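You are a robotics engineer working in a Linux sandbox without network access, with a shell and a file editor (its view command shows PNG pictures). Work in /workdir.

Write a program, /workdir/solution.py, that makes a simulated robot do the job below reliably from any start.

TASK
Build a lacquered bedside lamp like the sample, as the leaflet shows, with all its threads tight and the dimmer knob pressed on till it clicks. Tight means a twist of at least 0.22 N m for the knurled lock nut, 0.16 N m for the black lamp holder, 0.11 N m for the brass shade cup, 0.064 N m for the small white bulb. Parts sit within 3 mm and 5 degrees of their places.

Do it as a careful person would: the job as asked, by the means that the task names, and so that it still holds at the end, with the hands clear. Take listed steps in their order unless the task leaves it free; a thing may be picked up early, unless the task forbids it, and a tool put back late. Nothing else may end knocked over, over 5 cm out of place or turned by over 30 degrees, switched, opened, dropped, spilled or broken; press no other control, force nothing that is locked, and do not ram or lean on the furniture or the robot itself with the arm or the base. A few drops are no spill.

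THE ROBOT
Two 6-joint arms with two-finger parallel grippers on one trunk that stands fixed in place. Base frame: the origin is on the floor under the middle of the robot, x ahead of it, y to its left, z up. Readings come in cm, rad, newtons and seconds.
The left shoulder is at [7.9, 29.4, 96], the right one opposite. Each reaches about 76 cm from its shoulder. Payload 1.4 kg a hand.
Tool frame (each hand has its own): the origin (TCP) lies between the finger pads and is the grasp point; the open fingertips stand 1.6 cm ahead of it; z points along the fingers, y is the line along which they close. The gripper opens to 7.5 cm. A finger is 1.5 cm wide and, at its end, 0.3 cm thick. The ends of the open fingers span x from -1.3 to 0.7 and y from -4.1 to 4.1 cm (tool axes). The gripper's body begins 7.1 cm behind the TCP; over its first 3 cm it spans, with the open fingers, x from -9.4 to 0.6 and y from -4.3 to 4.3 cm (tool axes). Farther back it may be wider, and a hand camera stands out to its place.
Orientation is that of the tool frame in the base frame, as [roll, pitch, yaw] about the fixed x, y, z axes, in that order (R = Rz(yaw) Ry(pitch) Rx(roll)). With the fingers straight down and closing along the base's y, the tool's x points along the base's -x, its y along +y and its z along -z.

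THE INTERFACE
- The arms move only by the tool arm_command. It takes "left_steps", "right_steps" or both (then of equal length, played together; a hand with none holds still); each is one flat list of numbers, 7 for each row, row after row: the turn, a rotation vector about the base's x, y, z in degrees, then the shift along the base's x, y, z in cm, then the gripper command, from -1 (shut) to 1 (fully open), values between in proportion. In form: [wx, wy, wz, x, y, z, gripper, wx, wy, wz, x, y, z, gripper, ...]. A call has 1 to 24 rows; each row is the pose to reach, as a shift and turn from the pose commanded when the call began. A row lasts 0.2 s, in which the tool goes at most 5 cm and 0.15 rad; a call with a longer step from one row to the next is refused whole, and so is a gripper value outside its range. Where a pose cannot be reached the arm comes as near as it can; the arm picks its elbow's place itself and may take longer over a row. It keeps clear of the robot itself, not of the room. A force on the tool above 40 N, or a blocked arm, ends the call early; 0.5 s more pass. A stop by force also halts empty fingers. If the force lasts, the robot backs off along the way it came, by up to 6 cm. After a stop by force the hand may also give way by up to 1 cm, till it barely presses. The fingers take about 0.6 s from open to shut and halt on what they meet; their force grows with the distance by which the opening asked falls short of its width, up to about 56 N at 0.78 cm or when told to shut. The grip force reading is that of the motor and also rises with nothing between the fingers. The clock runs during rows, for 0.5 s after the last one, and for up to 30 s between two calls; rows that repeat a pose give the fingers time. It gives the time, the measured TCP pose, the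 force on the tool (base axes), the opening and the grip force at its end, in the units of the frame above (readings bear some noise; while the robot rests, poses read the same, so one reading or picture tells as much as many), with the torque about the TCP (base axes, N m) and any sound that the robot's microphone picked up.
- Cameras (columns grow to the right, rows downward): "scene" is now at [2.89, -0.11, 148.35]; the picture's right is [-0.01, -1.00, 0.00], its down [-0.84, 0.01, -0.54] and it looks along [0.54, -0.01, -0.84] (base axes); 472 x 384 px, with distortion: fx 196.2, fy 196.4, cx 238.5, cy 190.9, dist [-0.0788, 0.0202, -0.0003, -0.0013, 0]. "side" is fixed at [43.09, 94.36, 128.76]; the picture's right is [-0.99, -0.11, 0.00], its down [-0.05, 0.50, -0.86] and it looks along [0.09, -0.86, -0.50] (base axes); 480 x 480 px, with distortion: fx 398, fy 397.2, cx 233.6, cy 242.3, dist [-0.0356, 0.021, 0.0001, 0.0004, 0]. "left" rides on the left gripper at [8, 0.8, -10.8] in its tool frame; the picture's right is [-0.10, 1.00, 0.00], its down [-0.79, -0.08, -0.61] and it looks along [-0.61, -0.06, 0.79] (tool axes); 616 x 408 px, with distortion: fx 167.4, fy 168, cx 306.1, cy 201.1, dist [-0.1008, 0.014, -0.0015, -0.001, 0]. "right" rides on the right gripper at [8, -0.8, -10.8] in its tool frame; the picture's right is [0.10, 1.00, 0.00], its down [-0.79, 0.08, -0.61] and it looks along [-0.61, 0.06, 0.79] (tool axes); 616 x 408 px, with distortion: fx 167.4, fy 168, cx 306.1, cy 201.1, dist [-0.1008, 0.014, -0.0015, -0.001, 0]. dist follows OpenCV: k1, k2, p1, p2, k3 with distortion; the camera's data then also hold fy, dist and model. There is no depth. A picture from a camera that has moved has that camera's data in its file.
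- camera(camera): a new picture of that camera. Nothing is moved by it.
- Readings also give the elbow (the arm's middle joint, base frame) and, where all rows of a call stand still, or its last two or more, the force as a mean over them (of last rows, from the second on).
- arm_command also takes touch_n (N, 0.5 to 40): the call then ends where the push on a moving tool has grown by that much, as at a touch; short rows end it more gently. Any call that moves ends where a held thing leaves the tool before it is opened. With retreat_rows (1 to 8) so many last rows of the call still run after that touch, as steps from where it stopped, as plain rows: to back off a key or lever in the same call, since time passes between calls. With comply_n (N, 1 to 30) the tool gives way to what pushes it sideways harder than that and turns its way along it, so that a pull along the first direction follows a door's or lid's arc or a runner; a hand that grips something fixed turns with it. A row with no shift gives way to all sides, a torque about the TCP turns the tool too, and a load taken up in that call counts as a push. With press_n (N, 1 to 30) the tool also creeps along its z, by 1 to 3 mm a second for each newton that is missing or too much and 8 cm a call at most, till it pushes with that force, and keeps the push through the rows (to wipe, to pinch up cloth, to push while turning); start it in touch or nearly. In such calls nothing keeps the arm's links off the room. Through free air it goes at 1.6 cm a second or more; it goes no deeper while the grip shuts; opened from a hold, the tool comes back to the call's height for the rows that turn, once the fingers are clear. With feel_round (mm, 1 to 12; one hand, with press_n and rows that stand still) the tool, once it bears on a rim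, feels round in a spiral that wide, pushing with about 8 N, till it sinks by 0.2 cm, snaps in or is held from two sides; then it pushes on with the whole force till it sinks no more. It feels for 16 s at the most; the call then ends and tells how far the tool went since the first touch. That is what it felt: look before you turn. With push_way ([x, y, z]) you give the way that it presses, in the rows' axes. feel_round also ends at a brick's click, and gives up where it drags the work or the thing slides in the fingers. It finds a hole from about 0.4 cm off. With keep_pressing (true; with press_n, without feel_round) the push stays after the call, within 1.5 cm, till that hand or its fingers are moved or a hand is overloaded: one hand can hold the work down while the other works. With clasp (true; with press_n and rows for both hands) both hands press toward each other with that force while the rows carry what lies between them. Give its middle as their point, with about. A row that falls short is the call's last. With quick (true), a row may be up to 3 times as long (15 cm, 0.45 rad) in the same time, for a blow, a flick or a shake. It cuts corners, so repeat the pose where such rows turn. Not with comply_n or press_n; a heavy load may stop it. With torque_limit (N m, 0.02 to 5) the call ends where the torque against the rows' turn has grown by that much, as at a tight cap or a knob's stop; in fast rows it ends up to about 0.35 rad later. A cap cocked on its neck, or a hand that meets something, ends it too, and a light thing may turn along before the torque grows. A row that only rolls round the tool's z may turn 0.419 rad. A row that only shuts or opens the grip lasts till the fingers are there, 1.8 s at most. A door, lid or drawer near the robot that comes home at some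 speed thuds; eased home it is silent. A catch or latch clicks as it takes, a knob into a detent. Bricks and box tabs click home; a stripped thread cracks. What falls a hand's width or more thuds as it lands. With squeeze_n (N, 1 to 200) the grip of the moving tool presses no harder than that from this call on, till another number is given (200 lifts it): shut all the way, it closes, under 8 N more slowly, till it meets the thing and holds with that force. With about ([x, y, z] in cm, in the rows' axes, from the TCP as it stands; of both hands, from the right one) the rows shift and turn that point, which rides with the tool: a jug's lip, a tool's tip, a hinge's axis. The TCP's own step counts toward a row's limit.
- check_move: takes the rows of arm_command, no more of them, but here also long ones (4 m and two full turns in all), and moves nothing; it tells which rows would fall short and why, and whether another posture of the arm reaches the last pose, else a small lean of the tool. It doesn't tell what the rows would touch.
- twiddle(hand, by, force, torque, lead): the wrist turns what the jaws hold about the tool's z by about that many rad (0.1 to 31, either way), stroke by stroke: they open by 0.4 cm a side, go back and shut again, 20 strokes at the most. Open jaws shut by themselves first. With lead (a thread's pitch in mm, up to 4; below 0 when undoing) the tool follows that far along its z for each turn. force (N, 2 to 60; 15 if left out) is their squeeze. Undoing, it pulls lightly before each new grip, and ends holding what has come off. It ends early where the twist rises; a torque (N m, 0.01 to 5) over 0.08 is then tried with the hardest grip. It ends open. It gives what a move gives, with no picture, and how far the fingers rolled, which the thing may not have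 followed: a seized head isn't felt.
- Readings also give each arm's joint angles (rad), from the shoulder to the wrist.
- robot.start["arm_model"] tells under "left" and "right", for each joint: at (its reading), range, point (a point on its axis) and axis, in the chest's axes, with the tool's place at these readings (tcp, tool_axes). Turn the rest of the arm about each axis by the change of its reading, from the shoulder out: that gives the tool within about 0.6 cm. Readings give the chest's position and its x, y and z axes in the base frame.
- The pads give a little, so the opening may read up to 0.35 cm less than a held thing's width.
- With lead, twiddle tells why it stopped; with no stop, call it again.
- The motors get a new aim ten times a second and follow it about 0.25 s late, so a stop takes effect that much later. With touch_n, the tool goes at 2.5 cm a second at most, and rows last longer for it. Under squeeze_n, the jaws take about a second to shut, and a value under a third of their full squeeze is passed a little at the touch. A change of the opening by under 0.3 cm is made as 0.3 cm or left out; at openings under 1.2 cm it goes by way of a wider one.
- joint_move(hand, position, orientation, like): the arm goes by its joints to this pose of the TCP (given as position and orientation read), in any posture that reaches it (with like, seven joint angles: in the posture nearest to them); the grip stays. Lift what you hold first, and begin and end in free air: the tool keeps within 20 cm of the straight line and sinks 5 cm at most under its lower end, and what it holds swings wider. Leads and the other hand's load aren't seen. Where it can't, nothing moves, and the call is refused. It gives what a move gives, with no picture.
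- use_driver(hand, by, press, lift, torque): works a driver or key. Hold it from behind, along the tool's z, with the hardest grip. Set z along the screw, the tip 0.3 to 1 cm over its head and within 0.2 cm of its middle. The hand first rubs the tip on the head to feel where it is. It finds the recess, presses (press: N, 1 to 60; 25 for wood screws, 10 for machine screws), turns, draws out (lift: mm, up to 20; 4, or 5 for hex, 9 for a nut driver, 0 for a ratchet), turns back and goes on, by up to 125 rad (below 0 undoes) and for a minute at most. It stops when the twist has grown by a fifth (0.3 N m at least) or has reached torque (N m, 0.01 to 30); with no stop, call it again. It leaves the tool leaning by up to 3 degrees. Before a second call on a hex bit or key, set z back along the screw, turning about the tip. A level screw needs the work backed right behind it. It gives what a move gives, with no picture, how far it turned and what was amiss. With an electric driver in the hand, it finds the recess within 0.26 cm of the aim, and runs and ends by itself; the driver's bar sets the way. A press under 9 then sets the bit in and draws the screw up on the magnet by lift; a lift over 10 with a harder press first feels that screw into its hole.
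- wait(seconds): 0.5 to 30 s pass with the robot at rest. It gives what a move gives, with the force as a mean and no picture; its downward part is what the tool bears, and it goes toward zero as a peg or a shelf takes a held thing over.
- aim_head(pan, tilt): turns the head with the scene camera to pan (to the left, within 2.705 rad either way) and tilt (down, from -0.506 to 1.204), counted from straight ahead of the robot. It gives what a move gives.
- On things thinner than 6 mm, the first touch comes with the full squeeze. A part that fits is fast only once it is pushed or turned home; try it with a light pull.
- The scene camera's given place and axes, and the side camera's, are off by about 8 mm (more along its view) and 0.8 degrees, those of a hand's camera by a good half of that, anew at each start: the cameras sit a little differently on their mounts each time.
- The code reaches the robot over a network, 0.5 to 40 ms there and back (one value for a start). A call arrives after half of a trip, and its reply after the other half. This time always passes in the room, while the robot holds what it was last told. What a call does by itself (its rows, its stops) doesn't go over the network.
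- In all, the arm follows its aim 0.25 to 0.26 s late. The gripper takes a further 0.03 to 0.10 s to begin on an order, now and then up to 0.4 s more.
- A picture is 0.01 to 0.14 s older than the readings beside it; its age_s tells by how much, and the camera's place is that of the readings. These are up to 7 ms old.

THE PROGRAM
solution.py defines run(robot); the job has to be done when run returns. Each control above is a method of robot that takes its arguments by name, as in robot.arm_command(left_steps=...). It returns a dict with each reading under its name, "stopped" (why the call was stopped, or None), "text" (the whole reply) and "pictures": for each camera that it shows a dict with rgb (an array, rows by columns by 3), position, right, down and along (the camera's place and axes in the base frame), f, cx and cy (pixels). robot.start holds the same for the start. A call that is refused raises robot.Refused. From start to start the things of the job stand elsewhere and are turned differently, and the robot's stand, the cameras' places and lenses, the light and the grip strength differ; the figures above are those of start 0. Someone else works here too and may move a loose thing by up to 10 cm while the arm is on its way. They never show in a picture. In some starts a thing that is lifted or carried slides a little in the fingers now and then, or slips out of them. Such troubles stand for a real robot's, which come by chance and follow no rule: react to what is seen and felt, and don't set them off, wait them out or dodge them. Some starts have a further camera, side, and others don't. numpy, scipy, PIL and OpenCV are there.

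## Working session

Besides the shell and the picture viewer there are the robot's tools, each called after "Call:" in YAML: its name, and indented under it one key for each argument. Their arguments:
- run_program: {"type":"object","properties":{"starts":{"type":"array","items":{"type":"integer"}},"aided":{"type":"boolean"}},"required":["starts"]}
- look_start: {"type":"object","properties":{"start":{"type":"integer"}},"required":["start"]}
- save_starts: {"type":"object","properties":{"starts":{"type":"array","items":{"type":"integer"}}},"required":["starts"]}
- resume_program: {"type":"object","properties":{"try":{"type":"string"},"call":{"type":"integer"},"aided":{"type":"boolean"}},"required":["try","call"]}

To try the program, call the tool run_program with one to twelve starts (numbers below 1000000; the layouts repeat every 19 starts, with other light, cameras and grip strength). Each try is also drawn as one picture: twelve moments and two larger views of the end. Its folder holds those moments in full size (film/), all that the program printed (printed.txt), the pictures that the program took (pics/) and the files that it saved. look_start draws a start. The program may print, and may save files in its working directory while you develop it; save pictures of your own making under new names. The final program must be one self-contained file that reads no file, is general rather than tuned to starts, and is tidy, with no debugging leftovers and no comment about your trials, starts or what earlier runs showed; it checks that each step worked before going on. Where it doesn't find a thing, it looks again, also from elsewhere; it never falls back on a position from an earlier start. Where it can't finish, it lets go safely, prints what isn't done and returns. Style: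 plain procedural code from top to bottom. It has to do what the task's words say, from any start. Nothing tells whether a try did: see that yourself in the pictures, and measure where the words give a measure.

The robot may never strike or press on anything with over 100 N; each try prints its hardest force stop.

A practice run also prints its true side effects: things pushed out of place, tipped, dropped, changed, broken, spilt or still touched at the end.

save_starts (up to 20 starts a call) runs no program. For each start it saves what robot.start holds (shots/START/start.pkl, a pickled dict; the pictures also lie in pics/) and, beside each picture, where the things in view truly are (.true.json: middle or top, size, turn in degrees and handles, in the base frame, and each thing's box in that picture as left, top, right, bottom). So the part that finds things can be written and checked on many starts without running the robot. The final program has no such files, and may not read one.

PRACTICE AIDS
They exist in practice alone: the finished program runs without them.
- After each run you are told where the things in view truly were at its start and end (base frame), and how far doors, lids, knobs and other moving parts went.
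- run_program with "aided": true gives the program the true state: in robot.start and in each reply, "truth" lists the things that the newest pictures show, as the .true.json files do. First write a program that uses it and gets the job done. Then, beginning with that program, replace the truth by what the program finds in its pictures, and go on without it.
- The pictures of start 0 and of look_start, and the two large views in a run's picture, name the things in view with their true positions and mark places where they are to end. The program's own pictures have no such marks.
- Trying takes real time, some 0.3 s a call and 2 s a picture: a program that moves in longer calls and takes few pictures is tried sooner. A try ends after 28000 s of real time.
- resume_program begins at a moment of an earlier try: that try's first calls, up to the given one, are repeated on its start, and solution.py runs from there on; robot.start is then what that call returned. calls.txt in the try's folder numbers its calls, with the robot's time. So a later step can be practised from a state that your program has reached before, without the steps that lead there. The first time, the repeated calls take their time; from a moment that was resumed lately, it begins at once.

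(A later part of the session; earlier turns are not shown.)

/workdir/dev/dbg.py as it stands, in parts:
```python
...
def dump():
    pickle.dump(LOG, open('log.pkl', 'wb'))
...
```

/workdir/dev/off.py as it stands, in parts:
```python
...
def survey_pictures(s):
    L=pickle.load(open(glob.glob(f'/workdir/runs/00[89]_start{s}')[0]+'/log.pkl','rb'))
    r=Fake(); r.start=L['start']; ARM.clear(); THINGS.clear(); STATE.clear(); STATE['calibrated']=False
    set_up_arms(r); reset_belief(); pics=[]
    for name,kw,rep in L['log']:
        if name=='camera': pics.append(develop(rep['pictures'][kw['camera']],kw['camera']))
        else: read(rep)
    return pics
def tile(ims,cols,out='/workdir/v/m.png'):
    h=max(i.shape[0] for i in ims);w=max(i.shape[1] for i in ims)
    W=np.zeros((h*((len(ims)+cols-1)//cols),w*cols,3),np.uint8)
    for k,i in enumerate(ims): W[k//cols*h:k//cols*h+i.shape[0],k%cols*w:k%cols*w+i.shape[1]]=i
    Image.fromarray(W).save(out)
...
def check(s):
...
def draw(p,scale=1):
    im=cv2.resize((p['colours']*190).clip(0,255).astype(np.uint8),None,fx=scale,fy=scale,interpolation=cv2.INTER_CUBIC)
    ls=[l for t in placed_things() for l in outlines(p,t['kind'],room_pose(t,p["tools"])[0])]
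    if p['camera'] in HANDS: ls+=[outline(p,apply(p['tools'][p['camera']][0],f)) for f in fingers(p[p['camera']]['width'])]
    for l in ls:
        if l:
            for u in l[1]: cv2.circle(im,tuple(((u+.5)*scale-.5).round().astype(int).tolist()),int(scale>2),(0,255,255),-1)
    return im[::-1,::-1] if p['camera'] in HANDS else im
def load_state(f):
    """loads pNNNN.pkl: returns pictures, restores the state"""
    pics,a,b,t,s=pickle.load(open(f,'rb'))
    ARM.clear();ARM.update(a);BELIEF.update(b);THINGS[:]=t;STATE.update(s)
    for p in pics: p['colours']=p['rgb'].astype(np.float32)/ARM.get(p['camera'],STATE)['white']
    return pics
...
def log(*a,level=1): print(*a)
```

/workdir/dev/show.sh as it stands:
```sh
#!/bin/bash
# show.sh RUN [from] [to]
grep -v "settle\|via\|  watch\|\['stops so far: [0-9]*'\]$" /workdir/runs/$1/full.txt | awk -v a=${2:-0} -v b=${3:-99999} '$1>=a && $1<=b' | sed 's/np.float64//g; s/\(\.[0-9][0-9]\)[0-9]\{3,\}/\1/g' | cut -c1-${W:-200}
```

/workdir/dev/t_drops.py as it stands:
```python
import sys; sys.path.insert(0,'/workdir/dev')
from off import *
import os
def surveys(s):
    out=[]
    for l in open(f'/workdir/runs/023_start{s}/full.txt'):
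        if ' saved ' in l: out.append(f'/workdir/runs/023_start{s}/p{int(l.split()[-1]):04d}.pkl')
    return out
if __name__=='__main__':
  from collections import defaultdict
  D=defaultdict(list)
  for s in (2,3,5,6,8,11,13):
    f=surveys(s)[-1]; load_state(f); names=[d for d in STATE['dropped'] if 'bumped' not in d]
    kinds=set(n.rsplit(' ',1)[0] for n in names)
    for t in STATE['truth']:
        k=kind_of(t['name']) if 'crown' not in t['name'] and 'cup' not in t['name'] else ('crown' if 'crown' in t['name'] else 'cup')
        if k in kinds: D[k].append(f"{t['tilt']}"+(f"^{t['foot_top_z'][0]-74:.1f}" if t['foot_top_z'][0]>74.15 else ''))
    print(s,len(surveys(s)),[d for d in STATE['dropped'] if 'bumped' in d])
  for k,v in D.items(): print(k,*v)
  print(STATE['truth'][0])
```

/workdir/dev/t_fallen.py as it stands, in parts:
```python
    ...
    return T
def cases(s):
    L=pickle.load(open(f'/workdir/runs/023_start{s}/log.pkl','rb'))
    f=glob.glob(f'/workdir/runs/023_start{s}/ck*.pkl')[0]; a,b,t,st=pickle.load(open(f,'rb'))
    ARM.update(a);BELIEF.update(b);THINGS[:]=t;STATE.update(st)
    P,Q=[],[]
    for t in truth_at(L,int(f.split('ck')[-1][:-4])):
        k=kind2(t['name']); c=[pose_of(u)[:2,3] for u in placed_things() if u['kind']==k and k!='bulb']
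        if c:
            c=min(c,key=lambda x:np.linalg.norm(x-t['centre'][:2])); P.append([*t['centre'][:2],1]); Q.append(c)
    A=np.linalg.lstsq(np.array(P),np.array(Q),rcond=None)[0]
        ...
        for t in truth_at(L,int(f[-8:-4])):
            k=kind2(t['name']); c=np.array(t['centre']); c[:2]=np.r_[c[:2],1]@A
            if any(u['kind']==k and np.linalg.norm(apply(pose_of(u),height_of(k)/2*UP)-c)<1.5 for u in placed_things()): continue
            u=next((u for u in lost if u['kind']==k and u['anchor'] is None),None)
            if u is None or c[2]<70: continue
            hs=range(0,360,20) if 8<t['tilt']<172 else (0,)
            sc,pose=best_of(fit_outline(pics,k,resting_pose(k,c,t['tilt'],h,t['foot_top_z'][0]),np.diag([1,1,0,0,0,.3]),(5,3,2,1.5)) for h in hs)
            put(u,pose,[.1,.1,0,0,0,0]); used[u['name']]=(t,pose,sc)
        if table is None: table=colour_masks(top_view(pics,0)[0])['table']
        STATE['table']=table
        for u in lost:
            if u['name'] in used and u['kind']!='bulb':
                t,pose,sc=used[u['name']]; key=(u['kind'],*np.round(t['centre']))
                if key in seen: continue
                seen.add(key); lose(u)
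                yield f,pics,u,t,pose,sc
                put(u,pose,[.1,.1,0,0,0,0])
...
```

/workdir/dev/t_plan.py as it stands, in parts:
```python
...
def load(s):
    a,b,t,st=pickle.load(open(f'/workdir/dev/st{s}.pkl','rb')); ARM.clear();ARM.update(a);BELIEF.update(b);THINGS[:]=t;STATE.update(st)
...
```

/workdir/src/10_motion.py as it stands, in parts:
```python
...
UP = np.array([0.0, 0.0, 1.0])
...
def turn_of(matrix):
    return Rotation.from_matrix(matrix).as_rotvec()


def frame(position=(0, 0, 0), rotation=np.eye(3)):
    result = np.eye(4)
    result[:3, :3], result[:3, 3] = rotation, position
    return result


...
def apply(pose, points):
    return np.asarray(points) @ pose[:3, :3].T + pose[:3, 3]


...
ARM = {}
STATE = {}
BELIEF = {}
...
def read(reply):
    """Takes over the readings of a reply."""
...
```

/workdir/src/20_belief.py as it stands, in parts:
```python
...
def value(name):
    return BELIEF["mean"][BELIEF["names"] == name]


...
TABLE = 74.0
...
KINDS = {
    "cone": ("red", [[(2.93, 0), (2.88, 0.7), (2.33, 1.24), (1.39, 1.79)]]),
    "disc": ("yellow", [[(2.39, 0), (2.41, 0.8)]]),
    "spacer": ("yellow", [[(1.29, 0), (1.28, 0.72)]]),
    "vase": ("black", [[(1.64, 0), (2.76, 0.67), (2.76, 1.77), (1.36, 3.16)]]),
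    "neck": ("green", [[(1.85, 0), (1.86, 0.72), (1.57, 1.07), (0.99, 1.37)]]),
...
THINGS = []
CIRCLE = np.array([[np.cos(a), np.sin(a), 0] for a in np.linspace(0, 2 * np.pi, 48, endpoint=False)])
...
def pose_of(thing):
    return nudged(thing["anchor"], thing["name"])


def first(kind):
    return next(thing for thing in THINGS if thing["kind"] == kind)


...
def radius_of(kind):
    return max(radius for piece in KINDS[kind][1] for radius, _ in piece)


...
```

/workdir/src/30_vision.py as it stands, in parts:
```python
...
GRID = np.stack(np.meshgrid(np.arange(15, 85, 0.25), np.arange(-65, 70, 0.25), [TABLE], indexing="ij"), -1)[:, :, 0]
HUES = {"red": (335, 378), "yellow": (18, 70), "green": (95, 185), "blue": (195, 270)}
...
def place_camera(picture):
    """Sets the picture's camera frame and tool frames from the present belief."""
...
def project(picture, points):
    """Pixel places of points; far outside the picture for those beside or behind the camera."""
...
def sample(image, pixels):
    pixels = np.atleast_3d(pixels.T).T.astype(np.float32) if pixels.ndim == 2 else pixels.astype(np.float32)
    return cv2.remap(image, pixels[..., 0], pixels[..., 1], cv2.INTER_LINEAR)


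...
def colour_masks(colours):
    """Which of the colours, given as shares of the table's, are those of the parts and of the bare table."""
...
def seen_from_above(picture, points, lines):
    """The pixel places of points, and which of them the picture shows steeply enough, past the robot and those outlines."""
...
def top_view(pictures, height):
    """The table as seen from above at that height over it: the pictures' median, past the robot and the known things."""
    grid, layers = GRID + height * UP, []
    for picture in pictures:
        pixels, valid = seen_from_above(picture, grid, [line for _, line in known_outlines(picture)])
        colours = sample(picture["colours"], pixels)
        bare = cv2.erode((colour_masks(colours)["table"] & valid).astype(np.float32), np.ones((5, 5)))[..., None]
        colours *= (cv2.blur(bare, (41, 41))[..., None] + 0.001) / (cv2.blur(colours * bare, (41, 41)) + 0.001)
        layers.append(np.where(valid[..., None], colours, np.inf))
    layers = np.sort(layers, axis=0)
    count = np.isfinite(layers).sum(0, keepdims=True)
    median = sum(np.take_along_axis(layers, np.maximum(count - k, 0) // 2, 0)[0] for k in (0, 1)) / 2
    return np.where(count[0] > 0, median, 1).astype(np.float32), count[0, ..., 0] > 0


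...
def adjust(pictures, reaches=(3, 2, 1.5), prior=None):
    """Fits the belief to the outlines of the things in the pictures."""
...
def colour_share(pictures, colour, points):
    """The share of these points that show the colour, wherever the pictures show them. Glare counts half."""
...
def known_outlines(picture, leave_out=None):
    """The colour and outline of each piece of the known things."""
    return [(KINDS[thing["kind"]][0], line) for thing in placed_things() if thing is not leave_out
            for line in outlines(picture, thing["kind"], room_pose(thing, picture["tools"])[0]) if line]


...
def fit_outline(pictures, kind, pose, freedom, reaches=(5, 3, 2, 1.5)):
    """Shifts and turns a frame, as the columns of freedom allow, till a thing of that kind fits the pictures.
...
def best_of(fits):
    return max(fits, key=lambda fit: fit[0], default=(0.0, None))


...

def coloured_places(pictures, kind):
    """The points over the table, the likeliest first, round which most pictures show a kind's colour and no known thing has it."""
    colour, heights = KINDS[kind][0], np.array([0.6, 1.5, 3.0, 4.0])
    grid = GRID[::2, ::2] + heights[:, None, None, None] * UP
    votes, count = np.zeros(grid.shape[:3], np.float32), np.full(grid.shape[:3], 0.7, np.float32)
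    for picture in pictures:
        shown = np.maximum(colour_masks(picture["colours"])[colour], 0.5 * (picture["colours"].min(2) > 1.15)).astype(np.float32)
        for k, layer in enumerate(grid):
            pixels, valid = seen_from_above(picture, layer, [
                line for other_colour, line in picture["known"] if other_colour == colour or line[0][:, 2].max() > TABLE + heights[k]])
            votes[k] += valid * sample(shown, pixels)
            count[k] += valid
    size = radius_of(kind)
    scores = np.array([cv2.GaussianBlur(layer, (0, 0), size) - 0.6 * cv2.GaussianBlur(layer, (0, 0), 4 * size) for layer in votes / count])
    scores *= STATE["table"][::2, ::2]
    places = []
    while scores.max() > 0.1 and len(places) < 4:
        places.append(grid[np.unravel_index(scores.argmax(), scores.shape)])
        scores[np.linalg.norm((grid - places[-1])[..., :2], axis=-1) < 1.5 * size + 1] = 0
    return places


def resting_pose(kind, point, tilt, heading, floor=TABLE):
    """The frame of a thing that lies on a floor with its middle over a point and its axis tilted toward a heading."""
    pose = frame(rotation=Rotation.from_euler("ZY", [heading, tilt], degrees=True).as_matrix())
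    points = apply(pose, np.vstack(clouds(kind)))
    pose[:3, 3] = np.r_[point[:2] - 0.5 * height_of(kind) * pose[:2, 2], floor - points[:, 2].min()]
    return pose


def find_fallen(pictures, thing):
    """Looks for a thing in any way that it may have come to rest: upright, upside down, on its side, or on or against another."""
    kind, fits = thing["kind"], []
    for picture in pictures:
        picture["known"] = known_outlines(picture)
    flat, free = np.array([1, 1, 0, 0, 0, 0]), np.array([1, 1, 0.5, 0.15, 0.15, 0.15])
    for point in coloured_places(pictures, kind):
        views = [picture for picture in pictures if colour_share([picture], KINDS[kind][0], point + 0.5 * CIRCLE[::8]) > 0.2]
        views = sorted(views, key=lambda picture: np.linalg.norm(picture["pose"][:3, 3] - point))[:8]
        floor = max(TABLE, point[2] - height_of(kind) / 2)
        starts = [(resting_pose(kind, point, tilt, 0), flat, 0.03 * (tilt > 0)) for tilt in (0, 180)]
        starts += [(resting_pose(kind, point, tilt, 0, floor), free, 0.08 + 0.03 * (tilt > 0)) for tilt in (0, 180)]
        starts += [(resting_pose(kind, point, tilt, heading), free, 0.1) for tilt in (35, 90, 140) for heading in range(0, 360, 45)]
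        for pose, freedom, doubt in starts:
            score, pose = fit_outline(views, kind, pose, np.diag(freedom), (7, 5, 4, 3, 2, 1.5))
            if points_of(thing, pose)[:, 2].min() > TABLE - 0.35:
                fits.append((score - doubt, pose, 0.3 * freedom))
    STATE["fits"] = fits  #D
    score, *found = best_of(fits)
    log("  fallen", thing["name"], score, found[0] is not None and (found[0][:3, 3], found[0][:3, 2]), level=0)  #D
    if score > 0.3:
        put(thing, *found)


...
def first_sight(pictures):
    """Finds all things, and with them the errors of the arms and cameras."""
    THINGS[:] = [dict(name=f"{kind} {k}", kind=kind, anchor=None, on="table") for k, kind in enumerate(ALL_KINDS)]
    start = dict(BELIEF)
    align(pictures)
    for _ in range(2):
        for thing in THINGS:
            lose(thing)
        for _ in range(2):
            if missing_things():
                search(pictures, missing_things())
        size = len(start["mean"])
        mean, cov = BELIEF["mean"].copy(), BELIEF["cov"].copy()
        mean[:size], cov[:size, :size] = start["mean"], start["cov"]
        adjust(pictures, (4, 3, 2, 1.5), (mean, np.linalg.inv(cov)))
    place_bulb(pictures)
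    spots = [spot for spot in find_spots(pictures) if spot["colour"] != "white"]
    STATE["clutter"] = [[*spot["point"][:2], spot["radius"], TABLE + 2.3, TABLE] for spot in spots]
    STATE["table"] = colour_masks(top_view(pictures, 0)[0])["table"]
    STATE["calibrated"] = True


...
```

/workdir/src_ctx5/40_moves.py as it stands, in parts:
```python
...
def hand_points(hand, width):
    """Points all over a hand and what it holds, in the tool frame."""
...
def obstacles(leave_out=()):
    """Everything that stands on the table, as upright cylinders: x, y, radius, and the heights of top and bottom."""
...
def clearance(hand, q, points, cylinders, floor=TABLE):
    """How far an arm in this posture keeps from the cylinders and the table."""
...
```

View /workdir/v/m.png

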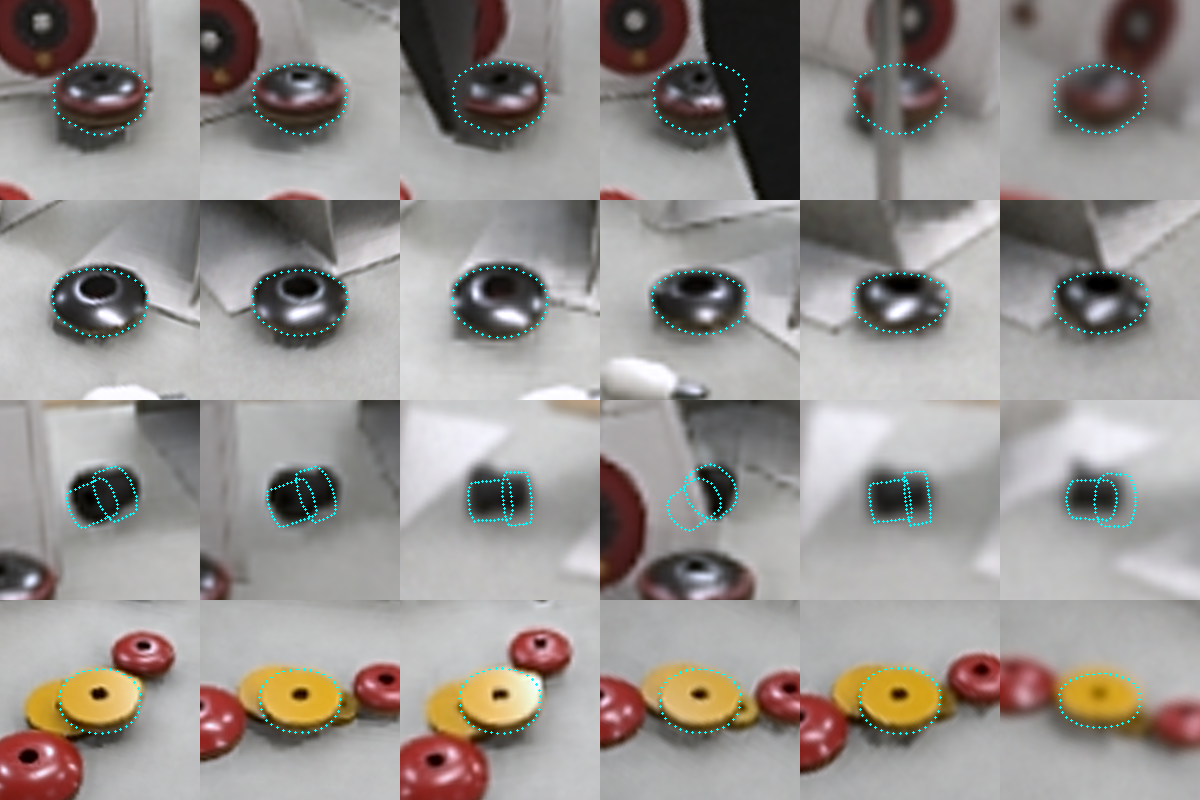

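```bash
cd /workdir && python3 - <<'E'
p='src/30_vision.py'; s=open(p).read()
a=s.index('def coloured_places('); b=s.index('def resting_pose(')
s=s[:a]+'''def colour_votes(pictures, colour, layer):
    """For each point of a level layer, the share of the pictures that show a colour there which no known thing accounts for."""
    votes, count = np.zeros(layer.shape[:2], np.float32), 0.7
    for picture in pictures:
        pixels, valid = seen_from_above(picture, layer, [
            line for own_colour, line in picture["known"] if own_colour == colour or line[0][:, 2].max() > layer[0, 0, 2]])
        masks = colour_masks(sample(picture["colours"], pixels))
        glossy_black = ~np.any([masks[name] for name in ("table", *HUES)], axis=0)
        votes += valid & (glossy_black if colour == "black" else masks[colour])
        count = count + valid
    return votes / count


def coloured_places(pictures, kind):
    """The points over the table, the likeliest first, round which a kind's colour shows that was not there at first."""
    grid, size, scores = GRID[::2, ::2] + np.array([0.6, 1.5, 3.0, 4.0])[:, None, None, None] * UP, radius_of(kind), []
    for layer in grid:
        now, before = (colour_votes(each, KINDS[kind][0], layer) for each in (pictures, STATE["first pictures"]))
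        new = np.maximum(now - cv2.dilate(before, np.ones((3, 3))), 0) ** 2
        scores.append(cv2.GaussianBlur(new, (0, 0), size) - 0.6 * cv2.GaussianBlur(new, (0, 0), 4 * size))
    scores, places = np.array(scores), []
    while scores.max() > 0.04 and len(places) < 4:
        places.append(grid[np.unravel_index(scores.argmax(), scores.shape)])
        scores[np.linalg.norm((grid - places[-1])[..., :2], axis=-1) < 1.5 * size + 1] = 0
    return places


'''+s[b:]
s=s.replace('''    STATE["table"] = colour_masks(top_view(pictures, 0)[0])["table"]
    STATE["calibrated"] = True
''','''    for picture in pictures:
        picture["known"] = known_outlines(picture)
    STATE.update({"calibrated": True, "first pictures": pictures})
''')
s=s.replace('''        views = [picture for picture in pictures if colour_share([picture], KINDS[kind][0], point + 0.5 * CIRCLE[::8]) > 0.2]
''','''        views = [picture for picture in pictures if sample(picture["free"], project(picture, point + CIRCLE[::8])).all()]
''')
open(p,'w').write(s)
p='dev/t_fallen.py'; s=open(p).read()
s=s.replace("def cases(s):\n","""def first_pics(s):
    f=f'/tmp/fp{s}.pkl'
    if not os.path.exists(f):
        pics=survey_pictures(s); first_sight(pics); pickle.dump(pics,open(f,'wb'))
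        pickle.dump((ARM,BELIEF,THINGS,{k:v for k,v in STATE.items() if k not in('robot','first pictures','sites')}),open(f'/workdir/dev/st{s}.pkl','wb'))
        print('first',s,*check(s))
    return pickle.load(open(f,'rb'))
def cases(s):
    FP=first_pics(s)
""").replace("""        if table is None: table=colour_masks(top_view(pics,0)[0])['table']
        STATE['table']=table
""","        STATE['first pictures']=FP\n")
open(p,'w').write(s)
E
(timeout 570 python3 -u dev/t_fallen.py 2 3 11 > /tmp/a.txt 2>&1 &) ; timeout 570 python3 -u dev/t_fallen.py 5 6 8 > /tmp/b.txt 2>&1; sleep 20; cat /tmp/a.txt /tmp/b.txt
```

```text
first 2 [] [-0.156  0.129  0.002  0.003] 0.25 0.061
2 0183 cone [40.4, -4.6, 75.6] 14 ok 0.21 4 true 0.49 best 0.53 opp 0.27 5.1
2 0259 disc [39.9, 40.7, 74.4] 0 BAD 23.51 0 true 0.72 best 0.76 opp 0.74 6.4
2 0259 crown [44.4, -18.0, 75.0] 0 ok 0.01 0 true 0.65 best 0.61 opp 0.48 5.2
2 0335 neck [58.0, -29.5, 74.7] 0 MISSED 0.27 0.28
2 0335 holder [46.8, 11.2, 75.4] 99 BAD 0.94 99 true 0.32 best 0.68 opp 0.32 6.5
2 13 cases
first 3 [] [ 1.049  0.122  0.    -0.004] 0.49 0.101
3 0182 holder [59.6, -43.1, 77.9] 99 MISSED 0.27 0.17
3 6 cases
first 11 [] [ 0.894 -0.119 -0.011 -0.001] 0.17 0.051
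11 0172 shade [43.1, -10.5, 76.5] 90 ok 0.09 0 true 0.58 best 0.51 opp 0.51 5.6
first 5 [] [ 1.727  0.031 -0.004 -0.001] 0.31 0.078
5 0099 red bead [64.0, 12.1, 75.2] 164 ok 0.25 2 true 0.61 best 0.58 opp 0.57 4.6
5 0357 spacer [61.3, 6.2, 76.2] 180 ok 0.11 3 true 0.57 best 0.47 opp 0.45 4.4
5 0434 crown [43.0, -5.5, 75.0] 0 ok 0.01 0 true 0.66 best 0.62 opp 0.53 4.5
5 16 cases
first 6 [] [1.096 0.154 0.01  0.   ] 0.46 0.097
6 0197 crown [64.0, -0.7, 75.2] 4 BAD 0.08 176 true 0.43 best 0.44 opp 0.42 4.4
6 4 cases
first 8 [] [ 1.202 -0.394 -0.001  0.002] 0.26 0.068
8 0242 neck [34.4, -2.4, 74.7] 180 ok 0.01 0 true 0.72 best 0.66 opp 0.55 3.3
8 8 cases
```

```bash
cd /workdir && grep -B1 "not where it was\|fell short\|cannot reach" runs/023_start*/full.txt | grep -v "^--" | sed 's/runs.023_//; s/.full.txt//' | cut -c1-200; grep -h -A1 "out of reach" runs/023_start8/full.txt | cut -c1-330; grep -h hover runs/023_start*/full.txt | awk '{gsub(/[(),]/,""); print $3, $4, $NF}' | sort -n | head -24 | tr '\n' ';'; echo; grep -h " low " runs/023_start*/full.txt | awk '{gsub(/[(),]/,""); print $3, $4}' | sort -n | head -24 | tr '\n' ';'; echo;  grep -h "gripped False" runs/023_start*/full.txt | wc -l
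```

```text
start11-124   hover (0.05, 36) [0.04 0.02] 0.0
start11:124 TROUBLE spacer 3 the spacer is not where it was
start13-343   hover (0.2, 36) [0.2  0.16] 1.0
start13:343 TROUBLE spacer 5 the spacer is not where it was
start3-299   hover (0.73, 14) [0.04 0.02] 0.15
start3:299 TROUBLE neck 9 the neck is not where it was
start5-34   hover (0.24, 36) [0.04 0.03] 0.88
start5:34 TROUBLE blue bead 8 the blue bead is not where it was
start5-200   hover (0.06, 35) [ 0.03 -0.05] 0.68
start5:200 TROUBLE shade 14 the shade is not where it was
start5-299   hover (0.06, 46) [ 0.04 -0.02] 0.65
start5:299 TROUBLE holder 11 the holder is not where it was
start5-307   hover (0.16, 36) [ 0.04 -0.05] 0.6
start5:307 TROUBLE nut 10 the nut is not where it was
start5:309 TROUBLE2 the right arm cannot reach along its way
start6-213   hover (0.01, 36) [ 0.24 -0.08] 0.04
start6:213 TROUBLE neck 9 the neck is not where it was
start8-183    >> 183 arm_command ["left hand out of reach, approached as far as the arm can: row 18 (row 18: the arm would meet the robot's body; short by 0.6 cm and 0.0 rad)"]
start8:184 TROUBLE cup 12 the left arm fell short of its place
183    >> 183 arm_command ["left hand out of reach, approached as far as the arm can: row 18 (row 18: the arm would meet the robot's body; short by 0.6 cm and 0.0 rad)"]
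184 TROUBLE cup 12 the left arm fell short of its place
0.01 36 0.04;0.05 36 0.0;0.06 35 0.68;0.06 46 0.65;0.16 36 0.6;0.2 36 1.0;0.24 36 0.88;0.37 36 0.86;0.38 36 0.92;0.41 36 0.83;0.42 36 0.9;0.42 36 0.9;0.42 46 1.0;0.44 36 0.94;0.45 46 0.5;0.46 36 0.96;0.47 36 0.81;0.52 36 0.9;0.52 36 1.0;0.53 36 0.95;0.53 47 1.0;0.54 35 0.77;0.54 36 0.95;0.54 36 1.0;
None [0.;None [0.;None [0.;0.24 36;0.34 36;0.35 36;0.36 34;0.37 31;0.38 36;0.39 36;0.41 36;0.41 36;0.43 36;0.43 36;0.44 36;0.46 36;0.47 29;0.47 36;0.47 36;0.48 23;0.48 36;0.49 35;0.49 36;0.49 36;
1
```

```bash
cd /workdir && python3 - <<'E'
import sys,glob; sys.path.insert(0,'/workdir/dev')
from off import *
ims=[]
for s,c in ((5,34),(5,200),(5,299),(5,307),(3,299),(13,343)):
    f=glob.glob(f'/workdir/runs/023_start{s}/o{c:04d}*.jpg')[0]; im=np.array(Image.open(f)); h,w=im.shape[:2]
    ims.append(im[h//2-200:h//2+150,w//2-220:w//2+220])
tile(ims,3)
E
```

```text
(no output)
```

View /workdir/v/m.png

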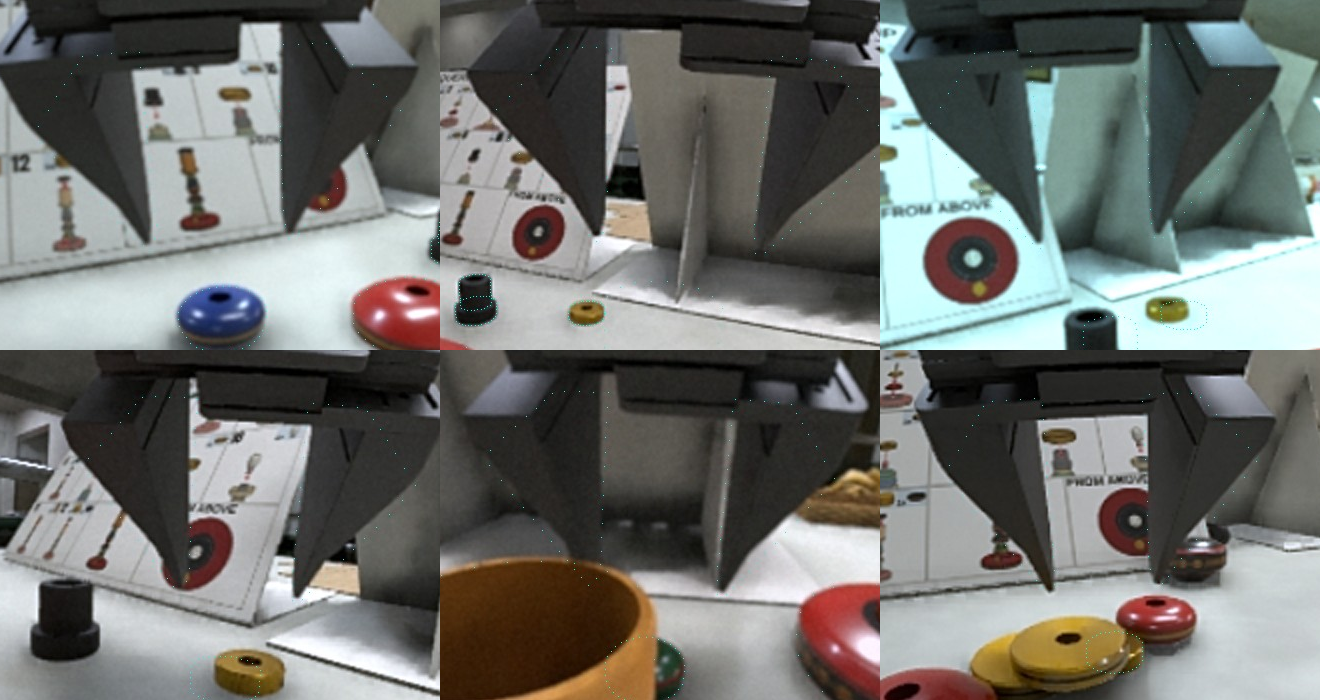

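```bash
cd /workdir && W=170 dev/show.sh 023_start5 31 36; W=170 dev/show.sh 023_start5 196 204;  W=170 dev/show.sh 023_start5 268 312; python3 - <<'E'
import sys; sys.path.insert(0,'/workdir/dev')
from off import *
for c in (34,200,299,307):
    p,=load_state(f'/workdir/runs/023_start5/p{c:04d}.pkl'); h=p['camera']
    print(c,h,p[h]['motor'],p['tools'][h][0][:3,3],{k:(round(v[0],2),v[1]) for k,v in p['match'].items()})
    print('   gap',clearance(h,p[h]['motor'],hand_points(h,6),obstacles()))
E
```

```text
31 == checkpoint survey call 31 t 56.3 real 202
31   plan bulb 13 (6.17, 'right', -16, -60.0)
31   plan blue bead 8 (0.5, 'left', 40, -12.95)
34   hover (0.24, 36) [0.04 0.03] 0.88
34 TROUBLE blue bead 8 the blue bead is not where it was
198 saved 198
198   plan shade 14 (0.5, 'right', 44, 12.37)
200   hover (0.06, 35) [ 0.03 -0.05] 0.68
200 TROUBLE shade 14 the shade is not where it was
203   plan green bead 2 (0.2, 'right', 44, 43.15)
269 saved 269
269   plan disc 7 (2.0, 'left', 40, 64.08)
272   hover (0.7, 36) [ 0.12 -0.06] 0.95
274   low (0.55, 36) [ 0.14 -0.07]
291   gripped False 4.65 36.9 [0.88 0.   1.6 ] [-0.64  0.   -0.77]
293   lifted (0.71, 29) 4.63 [ 0.05  0.01  0.03 -0.   -0.01  0.  ]
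294 drop disc 7 6 [61.11 25.   85.58]
297   plan holder 11 (0.6, 'left', 48, -27.18)
299   hover (0.06, 46) [ 0.04 -0.02] 0.65
299 TROUBLE holder 11 the holder is not where it was
302   plan nut 10 (3.26, 'right', 48, 33.4)
307   hover (0.16, 36) [ 0.04 -0.05] 0.6
307 TROUBLE nut 10 the nut is not where it was
309 TROUBLE2 the right arm cannot reach along its way
309   plan spacer 5 (0.2, 'right', 44, 57.73)
312   hover (0.82, 36) [0.05 0.04] 1.0
34 left [0.232 0.936 1.263 0.134 1.575 0.045] [63.367 16.613 80.168] {'cone 0': (np.float64(0.29), 36), 'red bead 6': (np.float64(0.11), 20), 'blue bead 8': (np.float64(0.24), 36), 'nut 10': (np.float64(0.32), 13), 'holder 11': (np.float64(0.38), 39), 'cup 12': (np.float64(0.17), 6), 'shade 14': (np.float64(0.21), 21), 'sample 18': (np.float64(0.32), 9)}
   gap 3.6762378371258677
200 right [ 0.226  0.673  1.555  0.116  1.605 -0.036] [ 58.783 -18.827  85.801] {'disc 7': (np.float64(0.75), 36), 'nut 10': (np.float64(0.91), 27), 'holder 11': (np.float64(0.79), 45), 'shade 14': (np.float64(0.06), 35), 'base 17': (np.float64(0.59), 16)}
   gap 3.1519775066440303
299 left [0.479 1.153 0.819 0.206 1.574 0.061] [65.358 -0.27  82.488] {'nut 10': (np.float64(0.08), 36), 'holder 11': (np.float64(0.06), 46), 'sample 18': (np.float64(0.38), 30)}
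   gap 4.456962579041336
307 right [ 0.29   1.445  0.371  0.473  1.378 -0.243] [69.615 -9.231 79.486] {'nut 10': (np.float64(0.16), 36)}
   gap 3.853170855987514
```

```bash
cd /workdir && cat > /tmp/d2.py <<'E'
import sys; sys.path.insert(0,'/workdir/dev')
from off import *
ims=[]
for c in (34,299,307):
    p,=load_state(f'/workdir/runs/023_start5/p{c:04d}.pkl'); h=p['camera']; T0=p['pose'].copy()
    M=p['motion']; pt=apply(p['tools'][h][0],[0,0,5]); J=M[:3]-np.cross(pt,M[3:].T).T
    print(c,'sigma',np.sqrt(np.diag(J@BELIEF['cov']@J.T)))
    ims.append(draw(p,1))
    adjust([p],(14,14,10,7,5,3,2,1.5))
    D=p['pose']@np.linalg.inv(T0); print('  moved',apply(D,pt)-pt,np.degrees(turn_of(D[:3,:3])),{k:(round(float(v[0]),2),v[1]) for k,v in p['match'].items()})
    for n in ('offset','sag','stand','mount','play'): print('  ',n,value(h+' '+n))
    ims.append(draw(p,1))
tile(ims,2)
E
python3 /tmp/d2.py
```

```text
34 sigma [0.156 0.159 0.057]
  moved [-0.106 -0.078 -0.03 ] [-0.101  0.044  0.003] {'cone 0': (0.84, 36), 'red bead 6': (0.67, 22), 'blue bead 8': (0.62, 36), 'nut 10': (0.85, 13), 'holder 11': (0.79, 39), 'cup 12': (0.36, 7), 'shade 14': (0.42, 21), 'sample 18': (0.84, 11)}
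   offset [-0.006  0.001  0.027  0.061 -0.011 -0.037]
   sag [0.    0.001 0.002 0.003 0.004 0.005]
   stand [ 0.427 -0.284  0.344  0.006 -0.008  0.   ]
   mount [ 0.144 -0.048 -0.061  0.003  0.002  0.003]
   play [-0.003 -0.003 -0.001 -0.    -0.003 -0.001]
299 sigma [0.122 0.141 0.052]
  moved [-0.203 -0.159 -0.248] [-0.109  0.346 -0.053] {'nut 10': (0.27, 36), 'holder 11': (0.49, 46), 'sample 18': (0.36, 28)}
   offset [-0.003  0.001  0.     0.093 -0.012 -0.048]
   sag [0.    0.001 0.001 0.004 0.004 0.006]
   stand [ 0.481 -0.079 -0.496  0.007 -0.008 -0.   ]
   mount [ 0.133 -0.265 -0.065  0.002  0.002 -0.011]
   play [-0.003 -0.003 -0.001 -0.001 -0.003 -0.001]
307 sigma [0.131 0.162 0.112]
  moved [-0.28   0.332 -0.37 ] [0.033 0.454 0.317] {'nut 10': (0.82, 36)}
   offset [-0.01   0.002 -0.001  0.025 -0.038  0.042]
   sag [0.    0.001 0.001 0.003 0.007 0.005]
   stand [-0.9   -0.435 -0.59  -0.002 -0.023 -0.001]
   mount [ 0.086  0.57  -0.083 -0.006 -0.001 -0.002]
   play [-0.003 -0.002 -0.001 -0.    -0.001 -0.001]
```

View /workdir/v/m.png

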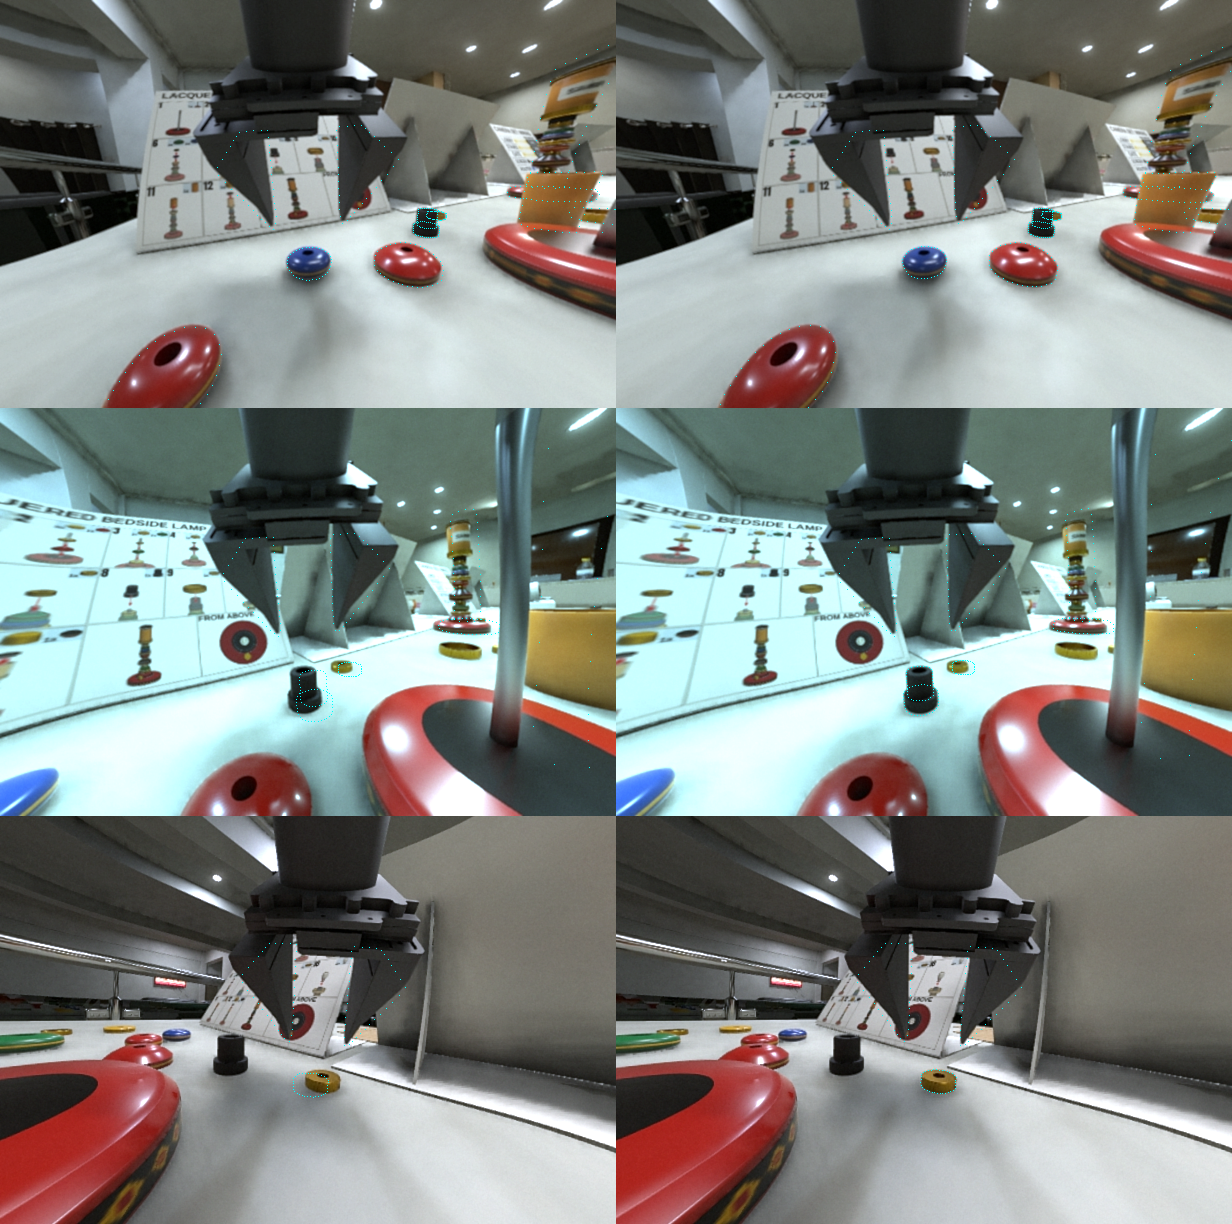

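```bash
cd /workdir && cat > /tmp/d3.py <<'E'
import sys; sys.path.insert(0,'/workdir/dev')
from off import *
import os
for f in sorted(glob.glob('/workdir/runs/023_start5/p0*.pkl')):
    c=int(f[-8:-4])
    if c<190 or c>330: continue
    pics=load_state(f); p=pics[-1]
    g=lambda k:(np.round(pose_of(first(k))[:2,3],2) if first(k)['anchor'] is not None else None)
    print(c,len(pics),p['camera'],'L',value('left offset')[:4],value('left stand')[:3],'base',g('base'),'holder',g('holder'),'nut',g('nut'),{k[:4]:round(float(v[0]),1) for k,v in p.get('match',{}).items()})
E
python3 /tmp/d3.py | cut -c1-260; python3 - <<'E'
import pickle
L=pickle.load(open('/workdir/runs/023_start5/log.pkl','rb'))
for c,name,kw,r,cmd in L:
    if 292<c<=301 and name!='camera': print(c,name,r['left_position'],r['left_joint angles'],r['left_force'],r['chest position'])
E
```

```text
198 15 right L [-0.005  0.002  0.001  0.093] [ 0.436 -0.106 -0.486] base [53.25 -4.98] holder [65.68 -0.61] nut [69.81 -8.73] {}
200 1 right L [-0.004  0.002  0.001  0.093] [ 0.462 -0.11  -0.496] base [53.25 -4.98] holder [65.68 -0.62] nut [69.81 -8.77] {'disc': 0.7, 'nut ': 0.9, 'hold': 0.8, 'shad': 0.1, 'base': 0.6}
206 1 right L [-0.004  0.002  0.001  0.093] [ 0.471 -0.101 -0.494] base [53.25 -4.98] holder [65.67 -0.62] nut [69.81 -8.77] {'disc': 0.8, 'gree': 0.8, 'spac': 0.8, 'nut ': 0.7, 'hold': 0.6, 'crow': 0.5, 'base': 0.6}
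208 1 right L [-0.004  0.002  0.001  0.093] [ 0.482 -0.089 -0.495] base [53.25 -4.98] holder [65.67 -0.63] nut [69.8  -8.77] {'disc': 0.8, 'gree': 0.6, 'spac': 0.8, 'hold': 0.6, 'crow': 0.3, 'base': 0.6}
220 1 right L [-0.004  0.002  0.001  0.093] [ 0.495 -0.074 -0.494] base [53.25 -4.98] holder [65.67 -0.63] nut [69.8  -8.77] {'disc': 0.5, 'gree': 0.6, 'spac': 0.8, 'nut ': 0.8, 'hold': 0.6, 'crow': 0.5, 'base': 0.6}
227 1 right L [-0.004  0.002  0.001  0.093] [ 0.495 -0.074 -0.494] base [53.25 -4.98] holder [65.67 -0.63] nut [69.8  -8.78] {'nut ': 0.5, 'hold': 0.0, 'knob': 0.8, 'samp': 0.9}
229 1 right L [-0.004  0.002  0.001  0.093] [ 0.497 -0.073 -0.495] base [53.25 -4.98] holder [65.67 -0.63] nut [69.8  -8.78] {'nut ': 0.4, 'hold': 0.0, 'knob': 0.8, 'samp': 0.7}
235 1 right L [-0.004  0.002  0.001  0.093] [ 0.497 -0.073 -0.495] base [53.25 -4.98] holder [65.67 -0.63] nut [69.8  -8.78] {'nut ': 0.5, 'hold': 0.0, 'knob': 0.6, 'samp': 0.8}
269 15 right L [-0.004  0.002  0.001  0.093] [ 0.497 -0.073 -0.495] base [53.25 -4.98] holder [65.67 -0.63] nut [69.8  -8.78] {}
272 1 left L [-0.004  0.002  0.001  0.093] [ 0.489 -0.098 -0.494] base [53.24 -4.98] holder [65.68 -0.64] nut [69.8  -8.77] {'disc': 0.7}
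274 1 left L [-0.004  0.002  0.001  0.093] [ 0.487 -0.097 -0.489] base [53.24 -4.98] holder [65.68 -0.64] nut [69.8  -8.77] {'disc': 0.6}
293 1 left L [-0.004  0.002  0.001  0.093] [ 0.486 -0.099 -0.499] base [53.24 -4.98] holder [65.68 -0.64] nut [69.8  -8.77] {'disc': 0.7}
299 1 left L [-0.004  0.002  0.001  0.093] [ 0.487 -0.1   -0.501] base [53.24 -4.98] holder [65.68 -0.64] nut [69.8  -8.77] {'nut ': 0.1, 'hold': 0.1, 'samp': 0.4}
307 1 right L [-0.004  0.002  0.001  0.093] [ 0.487 -0.1   -0.501] base [53.24 -4.98] holder None nut [69.8  -8.77] {'nut ': 0.2}
312 1 right L [-0.004  0.002  0.001  0.093] [ 0.487 -0.1   -0.501] base [53.24 -4.98] holder None nut None {'spac': 0.8}
314 1 right L [-0.004  0.002  0.001  0.093] [ 0.489 -0.102 -0.502] base [53.24 -4.97] holder None nut None {'spac': 0.7}
323 1 right L [-0.004  0.002  0.001  0.093] [ 0.49  -0.103 -0.502] base [53.24 -4.97] holder None nut None {'disc': 0.5, 'spac': 0.7}
294 arm_command [62.01, 17.69, 89.95] [0.279, 0.81, 0.0, 1.112, 0.602, 1.955, 0.691] [-0.5, 0.4, -3.2] [0.0, -0.0, 96.0]
295 arm_command [61.92, 17.84, 89.8] [0.278, 0.812, 0.0, 1.114, 0.606, 1.957, 0.688] [3.9, -0.5, 1.0] [0.0, -0.0, 96.0]
296 arm_command [61.92, 17.84, 89.79] [0.278, 0.812, 0.0, 1.114, 0.606, 1.957, 0.688] [4.3, -1.4, 0.3] [0.0, -0.0, 96.0]
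297 arm_command [61.63, 18.2, 91.7] [0.274, 0.81, 0.0, 1.033, 0.71, 1.957, 0.693] [-1.1, 0.5, -3.9] [0.0, -0.0, 96.0]
298 arm_command [66.44, -1.66, 85.3] [0.48, 1.154, 0.0, 0.819, 0.208, 1.574, 0.061] [-11.6, 6.3, 0.3] [0.0, -0.0, 96.0]
300 arm_command [66.49, -1.6, 85.43] [0.478, 1.152, 0.0, 0.819, 0.208, 1.576, 0.059] [-1.6, 1.6, -0.7] [0.0, -0.0, 96.0]
301 arm_command [66.49, -1.6, 85.43] [0.478, 1.152, 0.0, 0.819, 0.208, 1.576, 0.059] [-1.4, 0.8, -0.2] [0.0, -0.0, 96.0]
```

```bash
cd /workdir && sed -i 's/if c<190 or c>330: continue/if c>200: continue/' /tmp/d3.py && python3 /tmp/d3.py | cut -c1-250 | sed 's/holder.*nut \[[^]]*\]//' | head -24
```

```text
34 1 left L [-0.006  0.002  0.021  0.067] [ 0.44  -0.302  0.163] base [53.25 -4.97]  {'cone': 0.3, 'red ': 0.1, 'blue': 0.2, 'nut ': 0.3, 'hold': 0.4, 'cup ': 0.2, 'shad': 0.2, 'samp': 0.3}
39 1 left L [-0.006  0.    -0.001  0.094] [ 0.452 -0.277 -0.58 ] base [53.25 -4.97]  {'disc': 0.6, 'gree': 0.8, 'spac': 0.8, 'vase': 0.5, 'red ': 0.8, 'neck': 0.8, 'cup ': 0.9, 'shad': 0.8, 'knob': 0.9, 'crow': 0
41 1 left L [-0.006  0.001 -0.001  0.094] [ 0.448 -0.277 -0.533] base [53.25 -4.97]  {'disc': 0.7, 'gree': 0.8, 'spac': 0.7, 'vase': 0.6, 'red ': 0.6, 'neck': 0.8, 'cup ': 1.0, 'shad': 0.5, 'knob': 0.9, 'crow': 0
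52 1 left L [-0.006  0.002 -0.001  0.094] [ 0.446 -0.271 -0.538] base [53.25 -4.97]  {'cone': 0.8, 'red ': 0.6, 'disc': 0.7, 'nut ': 0.8, 'hold': 0.7, 'shad': 0.4}
54 1 left L [-0.006  0.003  0.001  0.092] [ 0.48  -0.262 -0.516] base [53.25 -4.97]  {'cone': 0.8, 'red ': 0.5, 'disc': 0.6, 'nut ': 0.6, 'hold': 0.6, 'shad': 0.3}
65 1 left L [-0.005  0.001  0.001  0.093] [ 0.474 -0.209 -0.572] base [53.25 -4.97]  {'cone': 0.7, 'red ': 0.4, 'disc': 0.7, 'nut ': 0.9, 'hold': 0.7, 'shad': 0.4}
99 15 right L [-0.005  0.001  0.001  0.093] [ 0.474 -0.209 -0.572] base [53.25 -4.97]  {}
102 1 left L [-0.006  0.002  0.002  0.093] [ 0.506 -0.215 -0.566] base [53.25 -4.97]  {'cone': 0.7, 'disc': 0.7, 'spac': 0.7, 'nut ': 0.7, 'hold': 0.6, 'shad': 0.5, 'base': 0.9}
104 1 left L [-0.006  0.001  0.003  0.092] [ 0.519 -0.208 -0.55 ] base [53.25 -4.97]  {'cone': 0.7, 'disc': 0.7, 'spac': 0.7, 'nut ': 0.7, 'hold': 0.7, 'shad': 0.3, 'base': 0.6}
112 1 left L [-0.006  0.001  0.003  0.093] [ 0.51  -0.191 -0.582] base [53.25 -4.97]  {'cone': 0.7, 'disc': 0.7, 'spac': 0.8, 'nut ': 0.7, 'hold': 0.6, 'shad': 0.3, 'base': 0.9}
118 1 right L [-0.006  0.001  0.003  0.092] [ 0.512 -0.19  -0.582] base [53.25 -4.97]  {'cone': 0.2, 'hold': 0.8, 'cup ': 0.4, 'shad': 0.5, 'knob': 0.8, 'samp': 0.8}
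120 1 right L [-0.006  0.001  0.003  0.092] [ 0.512 -0.191 -0.582] base [53.25 -4.97]  {'cone': 0.3, 'hold': 0.6, 'cup ': 0.4, 'shad': 0.5, 'knob': 0.7, 'samp': 0.6}
127 1 right L [-0.006  0.001  0.003  0.092] [ 0.51  -0.195 -0.582] base [53.25 -4.97]  {'cone': 0.4, 'hold': 0.8, 'cup ': 0.7, 'shad': 0.6, 'knob': 0.8, 'base': 0.5, 'samp': 0.7}
135 1 left L [-0.005  0.001  0.002  0.093] [ 0.473 -0.144 -0.545] base [53.25 -4.97]  {'cone': 0.6, 'nut ': 0.7, 'hold': 0.7, 'shad': 0.4, 'knob': 0.5, 'base': 0.5, 'samp': 0.6}
137 1 left L [-0.005  0.003  0.001  0.093] [ 0.451 -0.119 -0.521] base [53.25 -4.97]  {'cone': 0.5, 'nut ': 0.8, 'hold': 0.8, 'shad': 0.5, 'knob': 0.6, 'base': 0.4, 'samp': 0.5}
163 1 left L [-0.005  0.002  0.001  0.093] [ 0.436 -0.106 -0.486] base [53.25 -4.98]  {'cone': 0.5, 'nut ': 0.7, 'hold': 0.5, 'shad': 0.3, 'knob': 0.4, 'base': 0.3, 'samp': 0.6}
198 15 right L [-0.005  0.002  0.001  0.093] [ 0.436 -0.106 -0.486] base [53.25 -4.98]  {}
200 1 right L [-0.004  0.002  0.001  0.093] [ 0.462 -0.11  -0.496] base [53.25 -4.98]  {'disc': 0.7, 'nut ': 0.9, 'hold': 0.8, 'shad': 0.1, 'base': 0.6}
```

```bash
cd /workdir && cat > /tmp/d4.py <<'E'
import sys; sys.path.insert(0,'/workdir/dev')
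from off import *
for c in (163,200,220,227,269,299,307,357):
    pics=load_state(f'/workdir/runs/023_start5/p{c:04d}.pkl')
    out=[]
    for k,xy in (('holder',(65.68,-0.63)),('nut',(69.8,-8.77))):
        for p in pics: p['known']=[]; place_camera(p)
        sc,P=best_of(fit_outline(pics,k,frame([xy[0]+dx,xy[1],TABLE]),np.diag([1,1,0,0,0,0]),(8,5,3,2,1.5)) for dx in (-1,0,1,2))
        out.append((k,round(float(sc),2),P[:2,3].round(2)))
    print(c,out, pics[-1]['pose'][:3,3])
E
python3 /tmp/d4.py; python3 - <<'E'
import pickle
L=pickle.load(open('/workdir/runs/023_start5/log.pkl','rb'))
for c,name,kw,r,cmd in L:
    if c in (31,198,269,299,307,357):
        T=r['truth']; T=T['things'] if isinstance(T,dict) else T
        print(c,[(t['name'],t['centre']) for t in T if 'holder' in t['name'] or 'nut' in t['name']], r['chest position'])
E
```

```text
163 [('holder', 0.17, array([65.83, -0.79])), ('nut', 0.43, array([69.76, -8.62]))] [48.044 14.276 82.143]
200 [('holder', 0.59, array([65.67, -0.61])), ('nut', 0.64, array([69.82, -8.77]))] [ 45.716 -21.836  88.009]
220 [('holder', 0.18, array([68.13, -0.21])), ('nut', 0.34, array([69.9 , -8.73]))] [30.878 -6.937 81.695]
227 [('holder', 0.0, array([64.68, -0.63])), ('nut', 0.37, array([69.78, -8.81]))] [ 41.107 -33.712  82.569]
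269 [('holder', 0.65, array([65.68, -0.65])), ('nut', 0.66, array([69.8 , -8.78]))] [ 12.385 -44.601 108.512]
299 [('holder', 0.54, array([67.08, -0.41])), ('nut', 0.62, array([71.25, -8.58]))] [53.552  6.311 83.571]
307 [('holder', 0.31, array([66.74, -0.55])), ('nut', 0.28, array([71.06, -9.19]))] [ 58.393 -16.793  80.669]
357 [('holder', 0.66, array([65.67, -0.64])), ('nut', 0.66, array([69.8 , -8.75]))] [ 12.465 -44.699 108.356]Traceback (most recent call last):
  File "<stdin>", line 6, in <module>
KeyError: 'chest position'
```

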